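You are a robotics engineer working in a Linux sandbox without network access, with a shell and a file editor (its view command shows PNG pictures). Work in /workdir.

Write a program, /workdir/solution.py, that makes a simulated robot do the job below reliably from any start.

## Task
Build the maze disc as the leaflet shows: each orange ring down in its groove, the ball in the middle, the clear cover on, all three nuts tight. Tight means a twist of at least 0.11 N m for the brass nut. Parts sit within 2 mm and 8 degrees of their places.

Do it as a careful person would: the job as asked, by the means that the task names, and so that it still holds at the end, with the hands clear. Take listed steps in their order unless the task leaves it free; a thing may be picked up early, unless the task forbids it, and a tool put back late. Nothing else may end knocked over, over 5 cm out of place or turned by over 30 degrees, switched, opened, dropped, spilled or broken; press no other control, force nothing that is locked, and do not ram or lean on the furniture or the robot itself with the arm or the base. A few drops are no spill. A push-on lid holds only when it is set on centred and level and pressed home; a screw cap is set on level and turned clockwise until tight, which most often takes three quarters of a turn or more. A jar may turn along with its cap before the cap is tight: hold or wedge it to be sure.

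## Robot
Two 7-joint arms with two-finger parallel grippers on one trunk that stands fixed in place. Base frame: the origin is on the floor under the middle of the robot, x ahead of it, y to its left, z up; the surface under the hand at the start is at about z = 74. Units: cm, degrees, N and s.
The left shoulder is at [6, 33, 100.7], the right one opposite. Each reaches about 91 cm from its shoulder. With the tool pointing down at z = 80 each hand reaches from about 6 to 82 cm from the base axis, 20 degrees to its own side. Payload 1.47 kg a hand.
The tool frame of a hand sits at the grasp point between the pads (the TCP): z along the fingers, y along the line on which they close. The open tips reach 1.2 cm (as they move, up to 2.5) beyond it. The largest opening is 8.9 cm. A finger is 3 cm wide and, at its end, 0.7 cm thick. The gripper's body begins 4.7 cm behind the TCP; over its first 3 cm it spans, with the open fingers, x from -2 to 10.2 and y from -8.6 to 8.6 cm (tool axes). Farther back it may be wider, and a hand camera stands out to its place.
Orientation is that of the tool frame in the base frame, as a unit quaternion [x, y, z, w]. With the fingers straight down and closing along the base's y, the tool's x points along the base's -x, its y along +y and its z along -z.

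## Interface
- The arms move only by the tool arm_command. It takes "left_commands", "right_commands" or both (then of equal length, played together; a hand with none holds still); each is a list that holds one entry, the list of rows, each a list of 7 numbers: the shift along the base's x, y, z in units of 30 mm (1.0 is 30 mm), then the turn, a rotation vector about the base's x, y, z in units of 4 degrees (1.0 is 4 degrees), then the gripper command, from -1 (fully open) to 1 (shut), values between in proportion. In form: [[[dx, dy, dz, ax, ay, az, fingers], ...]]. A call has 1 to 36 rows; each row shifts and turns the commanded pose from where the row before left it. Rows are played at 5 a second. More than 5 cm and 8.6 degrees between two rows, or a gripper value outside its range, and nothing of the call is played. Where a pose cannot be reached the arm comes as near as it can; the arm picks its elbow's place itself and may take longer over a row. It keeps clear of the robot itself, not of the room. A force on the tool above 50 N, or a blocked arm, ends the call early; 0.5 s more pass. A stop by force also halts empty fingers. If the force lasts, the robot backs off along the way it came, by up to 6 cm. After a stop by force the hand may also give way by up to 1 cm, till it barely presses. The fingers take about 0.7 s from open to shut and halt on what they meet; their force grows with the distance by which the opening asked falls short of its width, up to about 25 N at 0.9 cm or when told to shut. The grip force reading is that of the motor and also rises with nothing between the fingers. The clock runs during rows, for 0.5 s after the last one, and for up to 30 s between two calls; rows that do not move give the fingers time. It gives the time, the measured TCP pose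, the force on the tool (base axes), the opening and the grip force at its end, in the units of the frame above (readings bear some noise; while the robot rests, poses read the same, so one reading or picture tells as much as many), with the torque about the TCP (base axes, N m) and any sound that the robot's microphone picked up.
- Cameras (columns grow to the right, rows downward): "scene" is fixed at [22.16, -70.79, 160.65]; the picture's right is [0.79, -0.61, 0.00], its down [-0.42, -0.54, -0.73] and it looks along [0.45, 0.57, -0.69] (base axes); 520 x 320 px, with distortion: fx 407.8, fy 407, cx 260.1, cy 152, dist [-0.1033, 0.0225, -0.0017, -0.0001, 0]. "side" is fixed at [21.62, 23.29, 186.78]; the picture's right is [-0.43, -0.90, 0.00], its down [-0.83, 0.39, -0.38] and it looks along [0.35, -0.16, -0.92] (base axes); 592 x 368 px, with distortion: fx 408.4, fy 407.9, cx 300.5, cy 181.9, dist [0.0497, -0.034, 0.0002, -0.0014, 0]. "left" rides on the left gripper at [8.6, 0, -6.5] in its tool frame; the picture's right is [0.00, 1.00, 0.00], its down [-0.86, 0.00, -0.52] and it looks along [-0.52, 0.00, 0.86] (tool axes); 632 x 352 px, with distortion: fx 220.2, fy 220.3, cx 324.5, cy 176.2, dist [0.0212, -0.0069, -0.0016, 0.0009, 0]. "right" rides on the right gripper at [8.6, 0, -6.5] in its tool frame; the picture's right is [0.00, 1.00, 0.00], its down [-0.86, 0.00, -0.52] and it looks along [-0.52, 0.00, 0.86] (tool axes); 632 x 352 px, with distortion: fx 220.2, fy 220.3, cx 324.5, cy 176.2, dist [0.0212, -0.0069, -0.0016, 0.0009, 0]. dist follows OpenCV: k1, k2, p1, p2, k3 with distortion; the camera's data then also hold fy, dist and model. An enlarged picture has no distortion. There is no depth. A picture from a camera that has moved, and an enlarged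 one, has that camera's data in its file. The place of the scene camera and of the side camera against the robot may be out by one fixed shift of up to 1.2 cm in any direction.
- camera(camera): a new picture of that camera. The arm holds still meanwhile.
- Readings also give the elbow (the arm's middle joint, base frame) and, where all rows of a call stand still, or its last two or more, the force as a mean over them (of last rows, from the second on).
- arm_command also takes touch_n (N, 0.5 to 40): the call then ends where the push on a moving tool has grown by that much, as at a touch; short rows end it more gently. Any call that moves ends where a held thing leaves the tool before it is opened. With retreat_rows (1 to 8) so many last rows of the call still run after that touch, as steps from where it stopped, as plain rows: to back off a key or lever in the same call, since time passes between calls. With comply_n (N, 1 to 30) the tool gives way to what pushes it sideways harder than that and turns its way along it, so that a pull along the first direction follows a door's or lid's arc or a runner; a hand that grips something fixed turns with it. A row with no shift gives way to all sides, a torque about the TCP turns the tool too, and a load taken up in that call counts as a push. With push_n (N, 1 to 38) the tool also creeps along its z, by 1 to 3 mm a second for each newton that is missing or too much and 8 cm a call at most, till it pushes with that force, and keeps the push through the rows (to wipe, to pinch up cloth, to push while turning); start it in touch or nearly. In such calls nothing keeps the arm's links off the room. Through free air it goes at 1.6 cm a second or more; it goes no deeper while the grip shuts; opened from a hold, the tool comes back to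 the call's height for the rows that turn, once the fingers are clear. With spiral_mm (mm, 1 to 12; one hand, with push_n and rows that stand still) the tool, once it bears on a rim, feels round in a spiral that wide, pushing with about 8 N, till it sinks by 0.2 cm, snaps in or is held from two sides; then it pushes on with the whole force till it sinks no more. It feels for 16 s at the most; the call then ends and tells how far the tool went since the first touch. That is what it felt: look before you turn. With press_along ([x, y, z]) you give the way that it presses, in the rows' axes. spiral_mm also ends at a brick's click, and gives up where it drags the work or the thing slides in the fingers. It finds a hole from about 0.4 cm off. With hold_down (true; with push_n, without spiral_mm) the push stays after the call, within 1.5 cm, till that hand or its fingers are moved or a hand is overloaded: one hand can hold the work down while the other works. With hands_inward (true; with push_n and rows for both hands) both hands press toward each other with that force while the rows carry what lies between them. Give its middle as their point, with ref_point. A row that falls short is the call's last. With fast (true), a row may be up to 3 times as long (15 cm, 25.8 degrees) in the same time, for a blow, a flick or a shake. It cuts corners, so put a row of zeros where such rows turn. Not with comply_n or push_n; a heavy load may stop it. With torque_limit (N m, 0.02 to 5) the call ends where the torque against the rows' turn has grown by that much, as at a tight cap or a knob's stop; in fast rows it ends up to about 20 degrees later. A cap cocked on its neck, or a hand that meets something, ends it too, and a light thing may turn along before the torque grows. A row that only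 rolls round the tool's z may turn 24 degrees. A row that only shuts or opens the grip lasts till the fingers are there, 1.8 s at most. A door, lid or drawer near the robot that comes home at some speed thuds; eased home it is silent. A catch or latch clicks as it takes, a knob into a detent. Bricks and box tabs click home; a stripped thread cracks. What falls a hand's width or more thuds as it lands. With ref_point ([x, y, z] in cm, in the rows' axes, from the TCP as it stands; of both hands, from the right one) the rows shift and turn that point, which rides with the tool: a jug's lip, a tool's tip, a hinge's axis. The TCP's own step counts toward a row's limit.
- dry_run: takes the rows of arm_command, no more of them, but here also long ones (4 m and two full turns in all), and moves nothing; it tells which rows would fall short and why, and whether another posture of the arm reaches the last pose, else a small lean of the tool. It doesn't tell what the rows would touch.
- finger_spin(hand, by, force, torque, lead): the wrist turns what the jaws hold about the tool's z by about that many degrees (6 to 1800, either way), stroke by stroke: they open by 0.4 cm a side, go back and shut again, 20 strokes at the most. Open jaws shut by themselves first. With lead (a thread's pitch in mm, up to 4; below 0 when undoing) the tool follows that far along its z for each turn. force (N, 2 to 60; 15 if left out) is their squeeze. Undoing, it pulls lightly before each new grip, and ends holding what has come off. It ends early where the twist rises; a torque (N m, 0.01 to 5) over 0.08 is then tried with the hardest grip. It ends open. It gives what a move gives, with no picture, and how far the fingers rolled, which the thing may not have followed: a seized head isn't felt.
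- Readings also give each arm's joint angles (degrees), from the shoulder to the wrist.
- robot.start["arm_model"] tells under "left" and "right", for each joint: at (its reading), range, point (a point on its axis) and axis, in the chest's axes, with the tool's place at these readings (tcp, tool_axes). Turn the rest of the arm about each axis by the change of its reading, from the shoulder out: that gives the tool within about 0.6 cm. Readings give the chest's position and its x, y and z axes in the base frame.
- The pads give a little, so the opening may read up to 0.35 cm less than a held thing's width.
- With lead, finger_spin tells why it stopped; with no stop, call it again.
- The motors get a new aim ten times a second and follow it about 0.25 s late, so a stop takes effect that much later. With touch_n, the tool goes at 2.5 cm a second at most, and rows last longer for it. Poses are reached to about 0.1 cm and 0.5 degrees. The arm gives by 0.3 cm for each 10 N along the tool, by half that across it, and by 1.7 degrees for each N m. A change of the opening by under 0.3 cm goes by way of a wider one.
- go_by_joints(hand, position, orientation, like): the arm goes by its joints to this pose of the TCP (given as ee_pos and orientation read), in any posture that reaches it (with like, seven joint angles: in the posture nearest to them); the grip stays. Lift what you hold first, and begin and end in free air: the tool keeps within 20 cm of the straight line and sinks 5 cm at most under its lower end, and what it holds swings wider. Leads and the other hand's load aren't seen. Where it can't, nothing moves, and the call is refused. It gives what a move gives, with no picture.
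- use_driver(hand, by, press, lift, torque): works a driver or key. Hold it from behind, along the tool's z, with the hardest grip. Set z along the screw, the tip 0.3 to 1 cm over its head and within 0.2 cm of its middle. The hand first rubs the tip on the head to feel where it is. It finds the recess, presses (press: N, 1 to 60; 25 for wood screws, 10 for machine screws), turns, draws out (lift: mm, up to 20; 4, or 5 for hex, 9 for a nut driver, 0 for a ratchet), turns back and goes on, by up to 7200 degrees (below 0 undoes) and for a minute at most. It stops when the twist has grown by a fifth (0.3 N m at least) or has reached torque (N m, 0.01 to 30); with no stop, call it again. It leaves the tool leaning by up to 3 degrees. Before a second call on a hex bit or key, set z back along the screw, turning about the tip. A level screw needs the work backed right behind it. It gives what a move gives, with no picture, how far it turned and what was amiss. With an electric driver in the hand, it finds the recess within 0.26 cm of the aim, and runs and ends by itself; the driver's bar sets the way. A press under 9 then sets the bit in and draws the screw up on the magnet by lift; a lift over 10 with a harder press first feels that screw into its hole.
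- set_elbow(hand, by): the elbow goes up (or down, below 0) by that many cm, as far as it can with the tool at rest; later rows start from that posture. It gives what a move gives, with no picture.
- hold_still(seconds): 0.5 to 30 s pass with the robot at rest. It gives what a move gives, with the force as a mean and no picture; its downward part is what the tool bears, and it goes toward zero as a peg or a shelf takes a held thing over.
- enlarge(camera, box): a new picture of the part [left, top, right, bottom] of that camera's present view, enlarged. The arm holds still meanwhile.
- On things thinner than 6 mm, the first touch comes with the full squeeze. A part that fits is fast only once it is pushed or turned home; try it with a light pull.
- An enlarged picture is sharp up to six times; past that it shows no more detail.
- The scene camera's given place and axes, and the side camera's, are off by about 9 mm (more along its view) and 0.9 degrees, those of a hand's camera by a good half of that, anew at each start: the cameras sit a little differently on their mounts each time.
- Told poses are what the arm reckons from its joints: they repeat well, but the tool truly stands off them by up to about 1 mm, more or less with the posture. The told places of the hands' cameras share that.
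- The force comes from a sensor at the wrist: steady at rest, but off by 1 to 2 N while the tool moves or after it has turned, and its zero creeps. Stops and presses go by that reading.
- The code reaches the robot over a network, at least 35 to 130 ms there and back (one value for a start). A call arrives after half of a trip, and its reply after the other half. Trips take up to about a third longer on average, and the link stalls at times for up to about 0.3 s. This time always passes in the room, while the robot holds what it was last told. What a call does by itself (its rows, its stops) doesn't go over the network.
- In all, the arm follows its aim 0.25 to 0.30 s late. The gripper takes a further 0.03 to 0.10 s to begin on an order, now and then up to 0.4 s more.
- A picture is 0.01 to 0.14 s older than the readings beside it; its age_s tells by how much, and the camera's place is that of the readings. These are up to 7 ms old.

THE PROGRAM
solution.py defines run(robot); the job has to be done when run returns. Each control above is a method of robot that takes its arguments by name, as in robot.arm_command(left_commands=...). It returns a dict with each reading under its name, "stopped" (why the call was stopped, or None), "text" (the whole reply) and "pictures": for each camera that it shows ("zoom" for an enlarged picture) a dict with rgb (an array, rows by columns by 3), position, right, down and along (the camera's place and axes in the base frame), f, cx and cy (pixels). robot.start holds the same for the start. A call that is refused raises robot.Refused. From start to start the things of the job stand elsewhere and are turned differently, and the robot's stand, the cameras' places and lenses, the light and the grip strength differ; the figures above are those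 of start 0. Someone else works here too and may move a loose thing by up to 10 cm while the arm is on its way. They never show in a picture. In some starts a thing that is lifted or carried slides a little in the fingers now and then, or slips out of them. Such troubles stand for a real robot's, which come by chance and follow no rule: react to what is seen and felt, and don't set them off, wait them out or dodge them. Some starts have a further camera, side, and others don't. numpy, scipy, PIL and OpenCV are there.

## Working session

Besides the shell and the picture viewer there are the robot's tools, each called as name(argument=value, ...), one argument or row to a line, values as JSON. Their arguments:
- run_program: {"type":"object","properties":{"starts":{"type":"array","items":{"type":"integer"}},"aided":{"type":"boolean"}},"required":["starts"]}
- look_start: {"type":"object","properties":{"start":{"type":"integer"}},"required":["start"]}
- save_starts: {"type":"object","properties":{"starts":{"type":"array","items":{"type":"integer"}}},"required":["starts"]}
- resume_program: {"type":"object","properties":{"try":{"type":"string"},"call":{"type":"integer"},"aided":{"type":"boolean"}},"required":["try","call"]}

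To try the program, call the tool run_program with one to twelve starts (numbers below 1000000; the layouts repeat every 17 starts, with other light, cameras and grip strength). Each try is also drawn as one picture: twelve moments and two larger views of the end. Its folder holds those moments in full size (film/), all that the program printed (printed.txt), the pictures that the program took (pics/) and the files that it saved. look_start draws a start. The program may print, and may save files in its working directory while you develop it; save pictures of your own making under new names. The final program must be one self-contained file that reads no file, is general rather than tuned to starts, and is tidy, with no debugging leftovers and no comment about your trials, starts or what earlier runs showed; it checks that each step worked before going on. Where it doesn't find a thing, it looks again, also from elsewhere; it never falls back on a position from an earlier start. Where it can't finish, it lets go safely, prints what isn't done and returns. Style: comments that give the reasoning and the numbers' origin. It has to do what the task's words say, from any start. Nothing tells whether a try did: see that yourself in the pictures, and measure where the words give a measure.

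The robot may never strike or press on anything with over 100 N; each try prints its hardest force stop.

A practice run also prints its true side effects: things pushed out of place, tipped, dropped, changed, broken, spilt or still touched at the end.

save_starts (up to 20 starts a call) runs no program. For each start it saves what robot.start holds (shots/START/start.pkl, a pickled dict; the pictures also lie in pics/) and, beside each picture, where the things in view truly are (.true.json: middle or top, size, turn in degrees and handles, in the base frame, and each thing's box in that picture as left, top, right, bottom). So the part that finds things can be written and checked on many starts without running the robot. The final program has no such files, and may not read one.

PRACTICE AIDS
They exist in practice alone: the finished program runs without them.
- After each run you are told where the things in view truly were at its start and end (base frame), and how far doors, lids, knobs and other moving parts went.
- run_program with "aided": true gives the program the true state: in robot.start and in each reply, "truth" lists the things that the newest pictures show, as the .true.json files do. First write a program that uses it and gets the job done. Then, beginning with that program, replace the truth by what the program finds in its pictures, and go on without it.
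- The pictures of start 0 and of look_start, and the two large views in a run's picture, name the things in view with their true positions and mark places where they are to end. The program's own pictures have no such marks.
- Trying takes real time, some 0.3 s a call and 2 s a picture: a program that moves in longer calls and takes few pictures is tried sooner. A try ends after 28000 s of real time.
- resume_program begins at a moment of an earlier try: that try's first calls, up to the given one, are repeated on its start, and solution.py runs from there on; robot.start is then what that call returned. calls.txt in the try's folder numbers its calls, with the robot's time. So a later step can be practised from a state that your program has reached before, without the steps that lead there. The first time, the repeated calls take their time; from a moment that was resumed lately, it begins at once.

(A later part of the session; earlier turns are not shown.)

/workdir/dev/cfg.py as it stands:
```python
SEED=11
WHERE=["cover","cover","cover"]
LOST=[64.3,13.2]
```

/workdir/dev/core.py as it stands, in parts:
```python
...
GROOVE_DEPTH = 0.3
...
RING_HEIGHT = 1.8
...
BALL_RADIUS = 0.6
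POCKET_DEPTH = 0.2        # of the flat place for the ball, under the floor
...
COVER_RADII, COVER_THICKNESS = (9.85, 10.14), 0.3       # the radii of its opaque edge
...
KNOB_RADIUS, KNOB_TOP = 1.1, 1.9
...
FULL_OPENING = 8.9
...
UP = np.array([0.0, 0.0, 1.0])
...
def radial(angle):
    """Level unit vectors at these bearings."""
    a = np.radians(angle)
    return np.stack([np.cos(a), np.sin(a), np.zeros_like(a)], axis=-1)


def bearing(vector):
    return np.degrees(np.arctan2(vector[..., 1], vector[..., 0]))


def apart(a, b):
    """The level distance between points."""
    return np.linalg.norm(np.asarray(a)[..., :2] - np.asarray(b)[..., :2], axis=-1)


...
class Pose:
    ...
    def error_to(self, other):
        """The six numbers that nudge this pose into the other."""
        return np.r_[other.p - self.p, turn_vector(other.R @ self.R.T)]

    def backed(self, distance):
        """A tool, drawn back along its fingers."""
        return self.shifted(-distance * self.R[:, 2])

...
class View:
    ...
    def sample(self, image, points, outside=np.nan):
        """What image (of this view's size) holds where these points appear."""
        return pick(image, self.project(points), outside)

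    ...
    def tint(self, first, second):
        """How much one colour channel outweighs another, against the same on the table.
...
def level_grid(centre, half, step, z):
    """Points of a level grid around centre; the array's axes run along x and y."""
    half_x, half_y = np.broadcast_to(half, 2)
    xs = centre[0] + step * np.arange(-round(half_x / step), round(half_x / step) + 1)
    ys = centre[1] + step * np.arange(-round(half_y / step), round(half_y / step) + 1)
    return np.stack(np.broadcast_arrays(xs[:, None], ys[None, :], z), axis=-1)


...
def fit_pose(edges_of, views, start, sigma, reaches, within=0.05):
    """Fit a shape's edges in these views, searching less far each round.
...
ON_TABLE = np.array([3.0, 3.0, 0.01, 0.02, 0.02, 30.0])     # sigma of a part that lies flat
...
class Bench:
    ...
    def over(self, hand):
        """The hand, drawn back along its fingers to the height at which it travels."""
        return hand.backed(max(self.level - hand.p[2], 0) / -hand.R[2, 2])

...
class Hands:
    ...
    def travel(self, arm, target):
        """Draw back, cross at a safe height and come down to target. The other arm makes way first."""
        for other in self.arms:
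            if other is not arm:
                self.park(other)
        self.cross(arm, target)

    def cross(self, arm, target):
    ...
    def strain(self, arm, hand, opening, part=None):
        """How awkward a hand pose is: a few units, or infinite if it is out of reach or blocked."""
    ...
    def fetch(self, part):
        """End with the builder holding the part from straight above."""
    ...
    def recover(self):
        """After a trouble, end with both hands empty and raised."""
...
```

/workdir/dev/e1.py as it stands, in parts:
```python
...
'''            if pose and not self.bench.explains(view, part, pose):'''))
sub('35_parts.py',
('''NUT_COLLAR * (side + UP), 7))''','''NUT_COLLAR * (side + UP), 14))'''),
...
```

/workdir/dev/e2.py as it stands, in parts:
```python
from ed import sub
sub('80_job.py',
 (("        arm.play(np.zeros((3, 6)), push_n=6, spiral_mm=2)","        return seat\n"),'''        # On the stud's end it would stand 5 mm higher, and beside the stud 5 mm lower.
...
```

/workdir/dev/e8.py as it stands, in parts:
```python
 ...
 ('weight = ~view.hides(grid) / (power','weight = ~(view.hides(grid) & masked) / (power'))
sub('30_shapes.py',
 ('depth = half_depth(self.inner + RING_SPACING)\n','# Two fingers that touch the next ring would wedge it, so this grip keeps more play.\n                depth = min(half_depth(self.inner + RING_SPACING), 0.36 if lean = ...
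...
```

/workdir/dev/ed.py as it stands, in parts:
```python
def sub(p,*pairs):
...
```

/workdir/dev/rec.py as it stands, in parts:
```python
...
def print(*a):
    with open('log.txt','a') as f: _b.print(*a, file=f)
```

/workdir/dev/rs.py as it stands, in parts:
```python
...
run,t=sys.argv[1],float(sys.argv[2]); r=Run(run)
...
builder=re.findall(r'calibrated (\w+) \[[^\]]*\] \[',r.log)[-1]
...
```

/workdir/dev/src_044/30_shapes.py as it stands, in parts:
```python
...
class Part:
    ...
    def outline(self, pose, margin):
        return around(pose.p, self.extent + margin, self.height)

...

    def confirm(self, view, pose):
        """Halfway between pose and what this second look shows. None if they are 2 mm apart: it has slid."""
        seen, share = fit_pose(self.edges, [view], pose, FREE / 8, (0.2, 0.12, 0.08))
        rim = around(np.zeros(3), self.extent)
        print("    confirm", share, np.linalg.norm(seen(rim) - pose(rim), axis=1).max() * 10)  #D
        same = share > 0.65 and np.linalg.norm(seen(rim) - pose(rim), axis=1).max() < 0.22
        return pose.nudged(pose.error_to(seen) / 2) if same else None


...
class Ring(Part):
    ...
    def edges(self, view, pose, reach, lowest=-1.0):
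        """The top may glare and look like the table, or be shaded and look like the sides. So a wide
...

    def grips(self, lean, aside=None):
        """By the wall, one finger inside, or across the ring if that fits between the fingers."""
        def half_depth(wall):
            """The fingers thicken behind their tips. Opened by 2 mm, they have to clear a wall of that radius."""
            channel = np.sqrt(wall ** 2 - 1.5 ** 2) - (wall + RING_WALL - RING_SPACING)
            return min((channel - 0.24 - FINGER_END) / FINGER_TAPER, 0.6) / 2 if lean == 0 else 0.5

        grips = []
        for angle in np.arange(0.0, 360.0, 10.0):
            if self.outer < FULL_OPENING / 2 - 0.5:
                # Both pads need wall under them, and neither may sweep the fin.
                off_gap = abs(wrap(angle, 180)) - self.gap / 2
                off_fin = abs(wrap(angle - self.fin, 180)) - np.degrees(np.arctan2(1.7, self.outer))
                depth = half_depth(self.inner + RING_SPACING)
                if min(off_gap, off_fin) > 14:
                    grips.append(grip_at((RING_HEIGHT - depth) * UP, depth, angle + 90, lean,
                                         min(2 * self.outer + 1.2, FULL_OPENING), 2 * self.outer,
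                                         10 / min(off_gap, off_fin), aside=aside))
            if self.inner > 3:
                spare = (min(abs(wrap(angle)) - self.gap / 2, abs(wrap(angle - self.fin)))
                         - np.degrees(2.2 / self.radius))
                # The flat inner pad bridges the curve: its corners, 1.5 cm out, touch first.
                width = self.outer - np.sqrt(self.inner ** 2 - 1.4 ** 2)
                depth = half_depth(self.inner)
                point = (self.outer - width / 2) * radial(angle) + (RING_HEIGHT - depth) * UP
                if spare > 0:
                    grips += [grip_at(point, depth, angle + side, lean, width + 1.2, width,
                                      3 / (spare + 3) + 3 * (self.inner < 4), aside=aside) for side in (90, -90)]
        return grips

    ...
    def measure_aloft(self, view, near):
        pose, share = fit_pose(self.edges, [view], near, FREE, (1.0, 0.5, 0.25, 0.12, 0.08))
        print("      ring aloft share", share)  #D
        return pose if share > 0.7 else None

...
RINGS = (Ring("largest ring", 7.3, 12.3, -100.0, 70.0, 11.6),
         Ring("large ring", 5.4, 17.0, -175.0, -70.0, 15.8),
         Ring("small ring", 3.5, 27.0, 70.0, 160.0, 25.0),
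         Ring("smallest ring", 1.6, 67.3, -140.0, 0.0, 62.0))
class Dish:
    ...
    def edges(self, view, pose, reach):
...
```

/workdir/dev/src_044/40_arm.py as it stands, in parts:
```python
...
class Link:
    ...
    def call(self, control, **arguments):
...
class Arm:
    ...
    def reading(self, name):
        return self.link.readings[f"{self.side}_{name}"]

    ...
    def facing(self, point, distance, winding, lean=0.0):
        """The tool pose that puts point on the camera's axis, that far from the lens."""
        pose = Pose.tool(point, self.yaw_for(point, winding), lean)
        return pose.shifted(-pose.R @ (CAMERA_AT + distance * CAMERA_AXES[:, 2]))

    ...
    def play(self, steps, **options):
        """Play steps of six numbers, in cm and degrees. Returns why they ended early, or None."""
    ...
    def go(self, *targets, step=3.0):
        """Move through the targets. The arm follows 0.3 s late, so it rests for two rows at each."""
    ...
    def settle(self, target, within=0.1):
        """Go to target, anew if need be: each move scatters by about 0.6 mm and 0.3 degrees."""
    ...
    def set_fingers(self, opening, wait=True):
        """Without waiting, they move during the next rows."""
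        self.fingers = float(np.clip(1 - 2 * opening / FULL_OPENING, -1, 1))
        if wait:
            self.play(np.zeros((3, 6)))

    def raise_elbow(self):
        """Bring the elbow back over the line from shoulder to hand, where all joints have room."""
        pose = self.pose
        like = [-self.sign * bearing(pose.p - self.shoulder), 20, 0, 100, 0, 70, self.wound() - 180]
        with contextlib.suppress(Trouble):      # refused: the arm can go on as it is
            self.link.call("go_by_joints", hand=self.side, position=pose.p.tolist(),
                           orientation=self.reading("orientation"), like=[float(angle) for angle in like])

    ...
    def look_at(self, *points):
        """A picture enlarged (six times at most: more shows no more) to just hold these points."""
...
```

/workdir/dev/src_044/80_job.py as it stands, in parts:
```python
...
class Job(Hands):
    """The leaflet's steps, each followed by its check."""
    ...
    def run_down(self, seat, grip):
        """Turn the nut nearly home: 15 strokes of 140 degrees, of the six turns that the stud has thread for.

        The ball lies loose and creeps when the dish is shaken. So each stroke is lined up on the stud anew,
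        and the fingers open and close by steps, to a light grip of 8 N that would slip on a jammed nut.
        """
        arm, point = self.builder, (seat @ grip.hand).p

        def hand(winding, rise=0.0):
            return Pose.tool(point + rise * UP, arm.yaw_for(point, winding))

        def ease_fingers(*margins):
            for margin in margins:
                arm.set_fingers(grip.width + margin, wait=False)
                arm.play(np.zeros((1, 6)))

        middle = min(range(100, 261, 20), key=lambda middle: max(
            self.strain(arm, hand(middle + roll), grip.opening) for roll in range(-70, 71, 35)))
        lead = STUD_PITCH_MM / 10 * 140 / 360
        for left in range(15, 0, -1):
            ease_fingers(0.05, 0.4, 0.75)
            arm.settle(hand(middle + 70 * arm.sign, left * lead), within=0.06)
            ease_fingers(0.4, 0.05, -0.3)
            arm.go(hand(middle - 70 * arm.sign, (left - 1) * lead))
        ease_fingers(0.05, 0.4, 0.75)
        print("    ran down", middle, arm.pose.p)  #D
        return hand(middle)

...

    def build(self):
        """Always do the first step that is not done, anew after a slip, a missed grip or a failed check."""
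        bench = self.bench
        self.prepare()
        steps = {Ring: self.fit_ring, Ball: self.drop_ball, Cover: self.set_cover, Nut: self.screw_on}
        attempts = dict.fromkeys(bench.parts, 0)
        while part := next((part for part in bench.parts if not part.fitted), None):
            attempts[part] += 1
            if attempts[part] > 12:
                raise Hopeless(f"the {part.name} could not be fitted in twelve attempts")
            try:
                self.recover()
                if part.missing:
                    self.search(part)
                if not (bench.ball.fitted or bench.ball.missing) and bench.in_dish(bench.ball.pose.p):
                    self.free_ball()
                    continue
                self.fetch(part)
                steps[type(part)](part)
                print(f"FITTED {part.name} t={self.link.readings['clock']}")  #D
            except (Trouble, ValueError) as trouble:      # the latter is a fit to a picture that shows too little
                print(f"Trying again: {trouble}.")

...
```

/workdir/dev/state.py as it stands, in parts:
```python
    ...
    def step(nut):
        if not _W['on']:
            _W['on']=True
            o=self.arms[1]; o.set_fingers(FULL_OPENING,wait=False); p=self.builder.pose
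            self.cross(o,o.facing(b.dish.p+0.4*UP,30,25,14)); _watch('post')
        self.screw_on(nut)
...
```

View /workdir/dev/o.png

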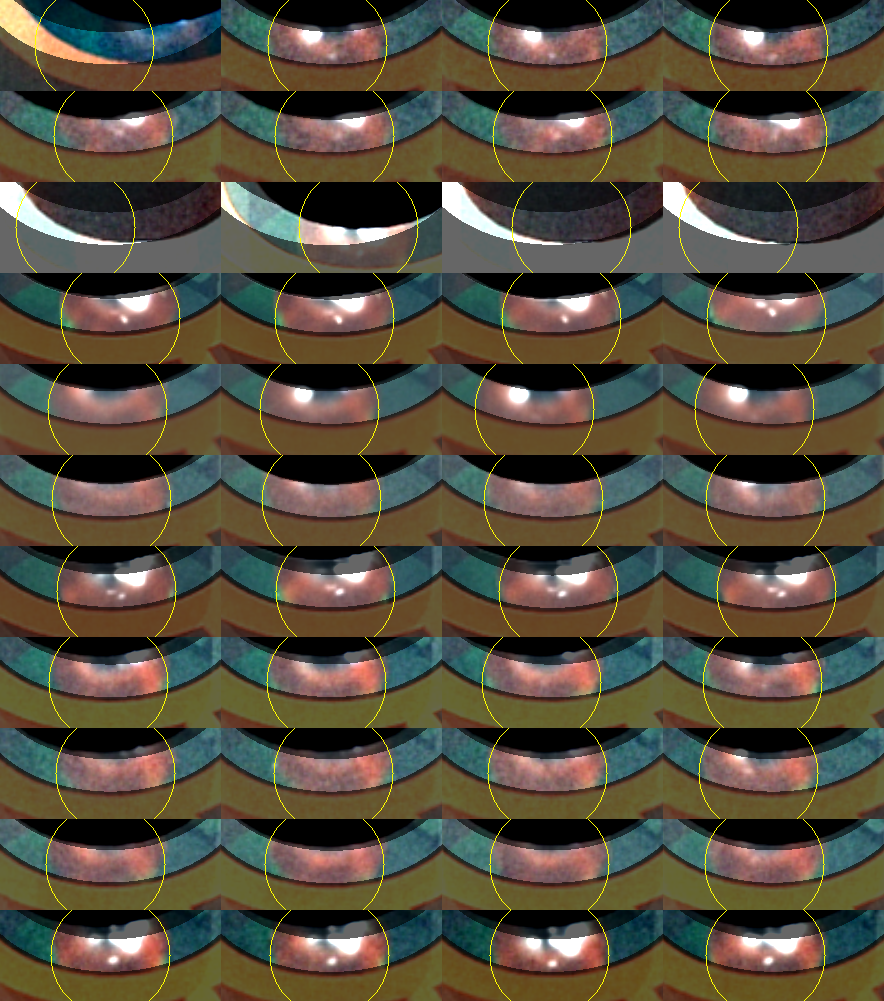

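```bash
cd /workdir/dev && cat > /tmp/e.py <<'E'
from ed import sub
sub('30_shapes.py',
('''    def grips(self, lean, aside=None):
''','''    def top_edges(self, view, pose, reach):
        """For a ring under the cover, which dims its sides."""
        return self.edges(view, pose, reach, lowest=RING_HEIGHT - 0.1)

    def grips(self, lean, aside=None):
'''))
sub('35_parts.py',
('''    def confirm(self, view, pose):
        seen = self.measure_aloft(view, pose)
''','''    def sideways(self, view, ring):
        """Under the cover: the level direction across the line of sight, and how far that way it is off, or None.

        Only a slit between the knob and the smallest ring (at that pose) shows it. There it mirrors the ring,
        and is redder than the floor behind it by 0.05, but for the outer 0.3 mm.
        """
        middle = ring((GROOVE_DEPTH - POCKET_DEPTH + BALL_RADIUS) * UP)
        toward = view.facing(middle).R[:, 2]
        side, flat = radial(bearing(toward) + 90), level_grid((0, 0), (1.1, 0.45), 0.01, 0.0)
        points = Pose(middle, np.c_[side, np.cross(toward, side), toward])(flat)

        def radius_at(height):
            """How far from the middle each line of sight passes, at that height over the ring's foot."""
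            return apart(points + toward * (ring.p[2] + height - points[..., 2:]) / toward[2], middle)

        slit = ((radius_at(RING_HEIGHT) < RINGS[-1].inner - 0.07)
                & (radius_at(RING_HEIGHT + COVER_THICKNESS) > KNOB_RADIUS + 0.1))
        red, flat = view.sample(view.tint(0, 1), points, 0.0)[slit], flat[slit]

        def steps(offset):
            """How much redder it is inside the outline than outside, at the left and at the right."""
            out = apart(flat, (offset, 0)) - (BALL_RADIUS - 0.03)
            return [red[half & (abs(out + 0.06) < 0.06)].mean() - red[half & (abs(out - 0.06) < 0.06)].mean()
                    for half in (flat[:, 0] < offset, flat[:, 0] > offset)]

        offset = max(np.arange(-0.35, 0.351, 0.01), key=lambda offset: sum(steps(offset)))
        print("      sideways", side[:2], round(offset * 10, 1), np.array(steps(offset)) * 100)  #D
        return (side[:2], offset) if min(steps(offset)) > 0.015 else None

    def confirm(self, view, pose):
        seen = self.measure_aloft(view, pose)
'''))
sub('40_arm.py',
('''    def raise_elbow(self):
''','''    def ease_grip(self, width, shut):
        """Close by steps to a light grip of 8 N on something of that width, or open likewise, so as not to jolt it."""
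        for margin in (0.4, 0.05, -0.3) if shut else (0.05, 0.4, 0.75):
            self.set_fingers(width + margin, wait=False)
            self.play(np.zeros((1, 6)))

    def raise_elbow(self):
'''))
sub('80_job.py',
('''        The ball lies loose and creeps when the dish is shaken. So each stroke is lined up on the stud anew,
        and the fingers open and close by steps, to a light grip of 8 N that would slip on a jammed nut.
''','''        The ball lies loose and creeps when the dish is jolted. So each stroke is lined up on the stud anew,
        and the grip is a light one, which would also slip on a jammed nut.
'''),
('''        def ease_fingers(*margins):
            for margin in margins:
                arm.set_fingers(grip.width + margin, wait=False)
                arm.play(np.zeros((1, 6)))

''',''),
('''            ease_fingers(0.05, 0.4, 0.75)
            arm.settle(hand(middle + 70''','''            arm.ease_grip(grip.width, shut=False)
            arm.settle(hand(middle + 70'''),
('''            ease_fingers(0.4, 0.05, -0.3)
''','''            arm.ease_grip(grip.width, shut=True)
'''),
('''        ease_fingers(0.05, 0.4, 0.75)
        print("    ran down"''','''        arm.ease_grip(grip.width, shut=False)
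        print("    ran down"'''),
('''    def build(self):
''','''    def ball_offset(self):
        """How far the covered ball is off the middle, from three looks that agree to 0.3 mm, or None."""
        arm, bench, sightings = self.builder, self.bench, []
        ring = bench.rings[-1]
        arm.set_fingers(FULL_OPENING, wait=False)
        for winding in (30, 90, 330, 300, 60, 120):
            # Leaning by 11 degrees, the camera looks through the slit under the knob at the ball's middle.
            self.travel(arm, arm.facing(bench.dish(0.4 * UP), 17, winding, 11))
            view = arm.look_at(ring.outline(ring.pose, 0.3))
            pose, share = fit_pose(ring.top_edges, [view], bench.dish @ ring.seats[0], ON_TABLE / 10,
                                   (0.16, 0.16, 0.16, 0.12, 0.08))
            print("      covered ring", winding, (pose.p - bench.dish.p) * 10, share)  #D
            if share > 0.6 and (sighting := bench.ball.sideways(view, pose)):
                for pair in itertools.combinations(sightings, 2):
                    sides, offsets = map(np.array, zip(sighting, *pair))
                    off = np.linalg.lstsq(sides, offsets, rcond=None)[0]
                    print("    ball offset", off * 10, (sides @ off - offsets) * 10)  #D
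                    if abs(sides @ off - offsets).max() < 0.03:
                        return np.r_[off, 0.0]
                sightings.append(sighting)
        return None

    def jog_dish(self, way, cycles=1):
        """Move the dish that way under the ball, by its knob and within the millimetre of play that it has.

        A loose ball goes along with a slow move, and stays behind in a quick one by 5/7 of its length.
        """
        arm, bench = self.builder, self.bench
        cover = bench.dish @ bench.cover.seats[0]
        # Closing across the way, the fingers' own jolt doesn't count.
        grip = min(bench.cover.grips(0), key=lambda grip: 3 * abs((cover @ grip.hand).R[:, 1] @ way)
                   + self.strain(arm, cover @ grip.hand, grip.opening, bench.cover))
        arm.set_fingers(grip.width + 0.75, wait=False)
        self.travel(arm, (cover @ grip.hand).backed(1.5))
        arm.settle(cover @ grip.hand, within=0.06)
        arm.ease_grip(grip.width, shut=True)
        # 1.2 mm to each side makes up for the arm's scatter, and presses on the plate with 8 N at most.
        lengths = [-0.012] * 10 + [0.0] * 2 + [0.24] + [0.0] * 3 + [-0.012] * 10
        for _ in range(cycles):
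            arm.play(np.outer(lengths, np.r_[way, 0, 0, 0]))
        print("    jogged", arm.opening, arm.reading("ft_force"), arm.pose.error_to(cover @ grip.hand)[:3] * 10)  #D
        arm.ease_grip(grip.width, shut=False)
        arm.go(bench.over(arm.pose), step=1.0)

    def build(self):
'''))
E
PYTHONPATH=. python3 /tmp/e.py; cat > x_jog.py <<'E'
def _truth(self):
    T=self.link.call('camera',camera=self.builder.side).get('truth') or []; T=T['things'] if isinstance(T,dict) else T
    return [(t['name'][:8],t['centre'][:2]) for t in T if t['name'] in('steel ball','largest maze ring')]
def _try(self,part,step):
    for _ in range(6):
        try:
            self.recover(); self.fetch(part); step(part); print('FITTED',part.name); return
        except Trouble as t: print('TROUBLE',t)
def _build(self):
    b=self.bench
    if not b.cover.fitted: _try(self,b.cover,self.set_cover)
    Job.run_down=lambda self,seat,grip: seat@grip.hand
    if not b.nuts[0].fitted and not globals().get('NUT_ON'): _try(self,b.nuts[0],self.screw_on)
    print('READY',self.link.robot._n,self.link.readings['clock'])
    off=self.ball_offset(); print('OFF',off is not None and off[:2]*10,_truth(self))
    for a in ANGLES:
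        if a=='back':
            if off is None: continue
            a=float(bearing(off))
        self.jog_dish(radial(a)); new=self.ball_offset()
        if new is not None and off is not None: d=(new-off)*10; print('JOG',round(a),'along %.2f across %.2f'%(-d@radial(a),d@radial(a+90)))
        off=new; print('OFF',off is not None and off[:2]*10,_truth(self))
Job.build=_build
E
echo "ANGLES=['back',0,0,'back','back',90,90,'back','back',225,'back']" > cfg.py; python3 rs.py 034_start99 533.7 dev/cfg.py dev/x_jog.py
```

```text
resume 034_start99 call 271 fitted ['largest ring', 'large ring', 'small ring', 'smallest ring', 'ball']
```

resume_program(
  try="034_start99",
  call=271,
  aided=true,
)

```text
start 99: the program ran to its end; ended at 1296 s after 317 calls; force stops 0; side effects: none; picture: runs/047_start99/film.png
truly, at the start (base frame, cm): smallest maze ring middle [46.4, -18.0, 74.9], turned -30.0 degrees; small maze ring middle [78.1, 60.8, 74.9], turned 103.0 degrees; large maze ring middle [81.3, -21.1, 74.9], turned 73.0 degrees; largest maze ring middle [59.0, -0.9, 74.9], turned 89.0 degrees; steel ball middle [68.4, -23.6, 74.6], turned 9.0 degrees; clear cover middle [55.4, 54.8, 75.6], turned -110.0 degrees; brass nut middle [75.2, 35.0, 74.7], turned 32.0 degrees; brass nut middle [66.5, 38.0, 74.7], turned 137.0 degrees; brass nut middle [72.3, 40.5, 74.7], turned 146.0 degrees; lamp module middle [56.0, 80.0, 76.1], turned -90.0 degrees
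truly, at the end (base frame, cm): smallest maze ring middle [60.0, 21.8, 76.0], turned -89.0 degrees; small maze ring middle [60.4, 21.8, 76.0], turned -90.0 degrees; large maze ring middle [60.5, 22.4, 76.0], turned -91.0 degrees; largest maze ring middle [60.6, 22.0, 76.0], turned -91.0 degrees; steel ball middle [60.5, 22.0, 75.9], turned 121.0 degrees; clear cover middle [60.4, 22.0, 78.0], turned -90.0 degrees; brass nut middle [75.2, 35.0, 74.7], turned 32.0 degrees; brass nut middle [69.9, 21.9, 78.0], turned 36.0 degrees; brass nut middle [72.3, 40.5, 74.7], turned 146.0 degrees; lamp module middle [56.0, 80.0, 76.1], turned -90.0 degrees; tower pole middle [55.0, 90.0, 76.9], turned -90.0 degrees; cover rest middle [55.4, 40.7, 74.6], turned -77.0 degrees; peg carrier middle [40.5, -95.0, 78.5], turned -90.0 degrees; lamp module middle [67.0, 79.0, 76.1], turned -90.0 degrees; carrier rest middle [40.5, -95.0, 74.6], turned -90.0 degrees; pallet plate middle [55.5, -95.0, 76.7], turned -90.0 degrees
```

```bash
cd /workdir; grep -E 'OFF|JOG|jogged|sideways|covered ring|ball offset|READY|TROUBLE' runs/047_start99/log.txt | cut -c1-220 | head -80; cat dev/x_jog.py; cat dev/cfg.py
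```

```text
READY 92 817.3
      covered ring 30 [ 0.57 -0.22 -3.  ] 0.8292682926829268
      sideways [ 0.28 -0.96] 0.1 [5.2  4.94]
      covered ring 90 [ 0.58 -0.27 -3.  ] 0.7439024390243902
      sideways [ 0.97 -0.23] -0.6 [3.98 9.58]
      covered ring 330 [ 0.18  0.49 -3.  ] 0.7848101265822784
      sideways [-0.69 -0.73] 0.2 [6.95 4.06]
    ball offset [-0.46 -0.07] [ 0.17 -0.17  0.17]
OFF [-0.46 -0.07] [('largest ', [60.6, 22.0]), ('steel ba', [60.5, 22.0])]
    jogged 2.18 [1.3, 2.1, 0.4] [-0.3  -0.2  -0.04]
      covered ring 30 [ 0.59 -0.08 -3.  ] 0.8292682926829268
      sideways [ 0.28 -0.96] 0.1 [5.11 5.27]
      covered ring 90 [ 0.55 -0.74 -3.  ] 0.7530864197530864
      sideways [ 0.97 -0.24] -0.6 [3.3  9.81]
      covered ring 330 [ 0.23  0.31 -3.  ] 0.7682926829268293
      sideways [-0.68 -0.73] 0.2 [7.27 4.58]
    ball offset [-0.47 -0.06] [ 0.16 -0.17  0.16]
JOG -172 along -0.00 across -0.00
OFF [-0.47 -0.06] [('largest ', [60.6, 22.0]), ('steel ba', [60.5, 22.0])]
    jogged 2.21 [-2.3, -1.2, 1.2] [ 0.5  -0.4  -0.94]
      covered ring 30 [ 0.44  0.02 -3.  ] 0.8536585365853658
      sideways [ 0.3  -0.96] 0.2 [5.82 5.1 ]
      covered ring 90 [ 0.47  0.03 -3.  ] 0.7560975609756098
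      sideways [ 0.97 -0.23] -0.6 [3.14 8.45]
      covered ring 330 [ 0.11  0.89 -3.  ] 0.8
      sideways [-0.69 -0.73] 0.3 [7.38 3.42]
    ball offset [-0.49 -0.18] [ 0.17 -0.17  0.17]
JOG 0 along 0.02 across -0.12
OFF [-0.49 -0.18] [('largest ', [60.6, 22.0]), ('steel ba', [60.5, 22.0])]
    jogged 2.21 [-1.5, 1.6, 1.2] [ 0.2  -0.1  -0.34]
      covered ring 30 [-0.14 -0.42 -3.  ] 0.8170731707317073
      sideways [ 0.28 -0.96] 0.2 [5.13 5.11]
      covered ring 90 [ 0.2 -0.5 -3. ] 0.7317073170731707
      sideways [ 0.97 -0.24] -0.7 [ 3.04 10.1 ]
      covered ring 330 [-0.17  0.05 -3.  ] 0.8
      sideways [-0.68 -0.73] 0.3 [7.2  4.16]
    ball offset [-0.56 -0.16] [ 0.2 -0.2  0.2]
JOG 0 along 0.07 across 0.02
OFF [-0.56 -0.16] [('largest ', [60.6, 22.0]), ('steel ba', [60.5, 22.0])]
    jogged 2.18 [0.9, 2.2, 0.0] [ 0.   -0.2   0.16]
      covered ring 30 [ 0.11 -0.21 -3.  ] 0.8414634146341463
      sideways [ 0.28 -0.96] 0.2 [5.17 5.11]
      covered ring 90 [ 0.07 -0.72 -3.  ] 0.7530864197530864
      sideways [ 0.97 -0.23] -0.6 [3.41 9.7 ]
      covered ring 330 [-0.13  0.17 -3.  ] 0.775
      sideways [-0.68 -0.73] 0.3 [6.99 3.79]
    ball offset [-0.49 -0.18] [ 0.17 -0.17  0.16]
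JOG -164 along 0.06 across 0.04
OFF [-0.49 -0.18] [('largest ', [60.6, 22.0]), ('steel ba', [60.5, 22.0])]
    jogged 2.18 [0.2, 2.4, 1.8] [ 0.6  -0.2   0.16]
      covered ring 30 [-0.04 -0.44 -3.  ] 0.8292682926829268
      sideways [ 0.29 -0.96] 0.2 [4.8  5.43]
      covered ring 90 [ 0.23 -0.91 -3.  ] 0.7195121951219512
      sideways [ 0.97 -0.24] -0.6 [3.58 9.59]
      covered ring 330 [-0.23  0.42 -3.  ] 0.775
      sideways [-0.68 -0.73] 0.4 [7.07 3.7 ]
    ball offset [-0.53 -0.23] [ 0.13 -0.14  0.14]
JOG -160 along -0.06 across 0.03
OFF [-0.53 -0.23] [('largest ', [60.6, 22.0]), ('steel ba', [60.5, 22.0])]
    jogged 2.21 [-3.2, -0.6, 0.6] [0.2  0.   0.06]
      covered ring 30 [ 0.42 -0.   -3.  ] 0.8170731707317073
      sideways [ 0.29 -0.96] 0.2 [5.3  5.26]
      covered ring 90 [ 0.7  -0.21 -3.  ] 0.7195121951219512
      sideways [ 0.97 -0.25] -0.6 [ 3.65 10.23]
      covered ring 330 [ 0.33  0.61 -3.  ] 0.8148148148148148
      sideways [-0.67 -0.74] 0.4 [7.28 4.54]
    ball offset [-0.54 -0.23] [ 0.13 -0.14  0.13]
JOG 90 along -0.00 across 0.01
OFF [-0.54 -0.23] [('largest ', [60.6, 22.0]), ('steel ba', [60.5, 22.0])]
    jogged 2.21 [-1.2, -2.1, 0.2] [ 0.5  -0.1  -0.34]
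      covered ring 30 [ 0.17 -0.03 -3.  ] 0.8292682926829268
      sideways [ 0.29 -0.96] 0.3 [5.4  5.28]
      covered ring 90 [ 0.46  0.2  -3.  ] 0.7195121951219512
      sideways [ 0.97 -0.24] -0.6 [3.85 9.89]
      covered ring 330 [ 0.24  0.6  -3.  ] 0.7777777777777778
      sideways [-0.68 -0.74] 0.3 [7.09 4.56]
    ball offset [-0.47 -0.24] [ 0.2 -0.2  0.2]
JOG 90 along 0.02 across -0.07
OFF [-0.47 -0.24] [('largest ', [60.6, 22.0]), ('steel ba', [60.5, 22.0])]
    jogged 2.18 [0.0, 0.4, 0.2] [ 0.9  -0.3  -0.14]
def _truth(self):
    T=self.link.call('camera',camera=self.builder.side).get('truth') or []; T=T['things'] if isinstance(T,dict) else T
    return [(t['name'][:8],t['centre'][:2]) for t in T if t['name'] in('steel ball','largest maze ring')]
def _try(self,part,step):
    for _ in range(6):
        try:
            self.recover(); self.fetch(part); step(part); print('FITTED',part.name); return
        except Trouble as t: print('TROUBLE',t)
def _build(self):
    b=self.bench
    if not b.cover.fitted: _try(self,b.cover,self.set_cover)
    Job.run_down=lambda self,seat,grip: seat@grip.hand
    if not b.nuts[0].fitted and not globals().get('NUT_ON'): _try(self,b.nuts[0],self.screw_on)
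    print('READY',self.link.robot._n,self.link.readings['clock'])
    off=self.ball_offset(); print('OFF',off is not None and off[:2]*10,_truth(self))
    for a in ANGLES:
        if a=='back':
            if off is None: continue
            a=float(bearing(off))
        self.jog_dish(radial(a)); new=self.ball_offset()
        if new is not None and off is not None: d=(new-off)*10; print('JOG',round(a),'along %.2f across %.2f'%(-d@radial(a),d@radial(a+90)))
        off=new; print('OFF',off is not None and off[:2]*10,_truth(self))
Job.build=_build
ANGLES=['back',0,0,'back','back',90,90,'back','back',225,'back']
```

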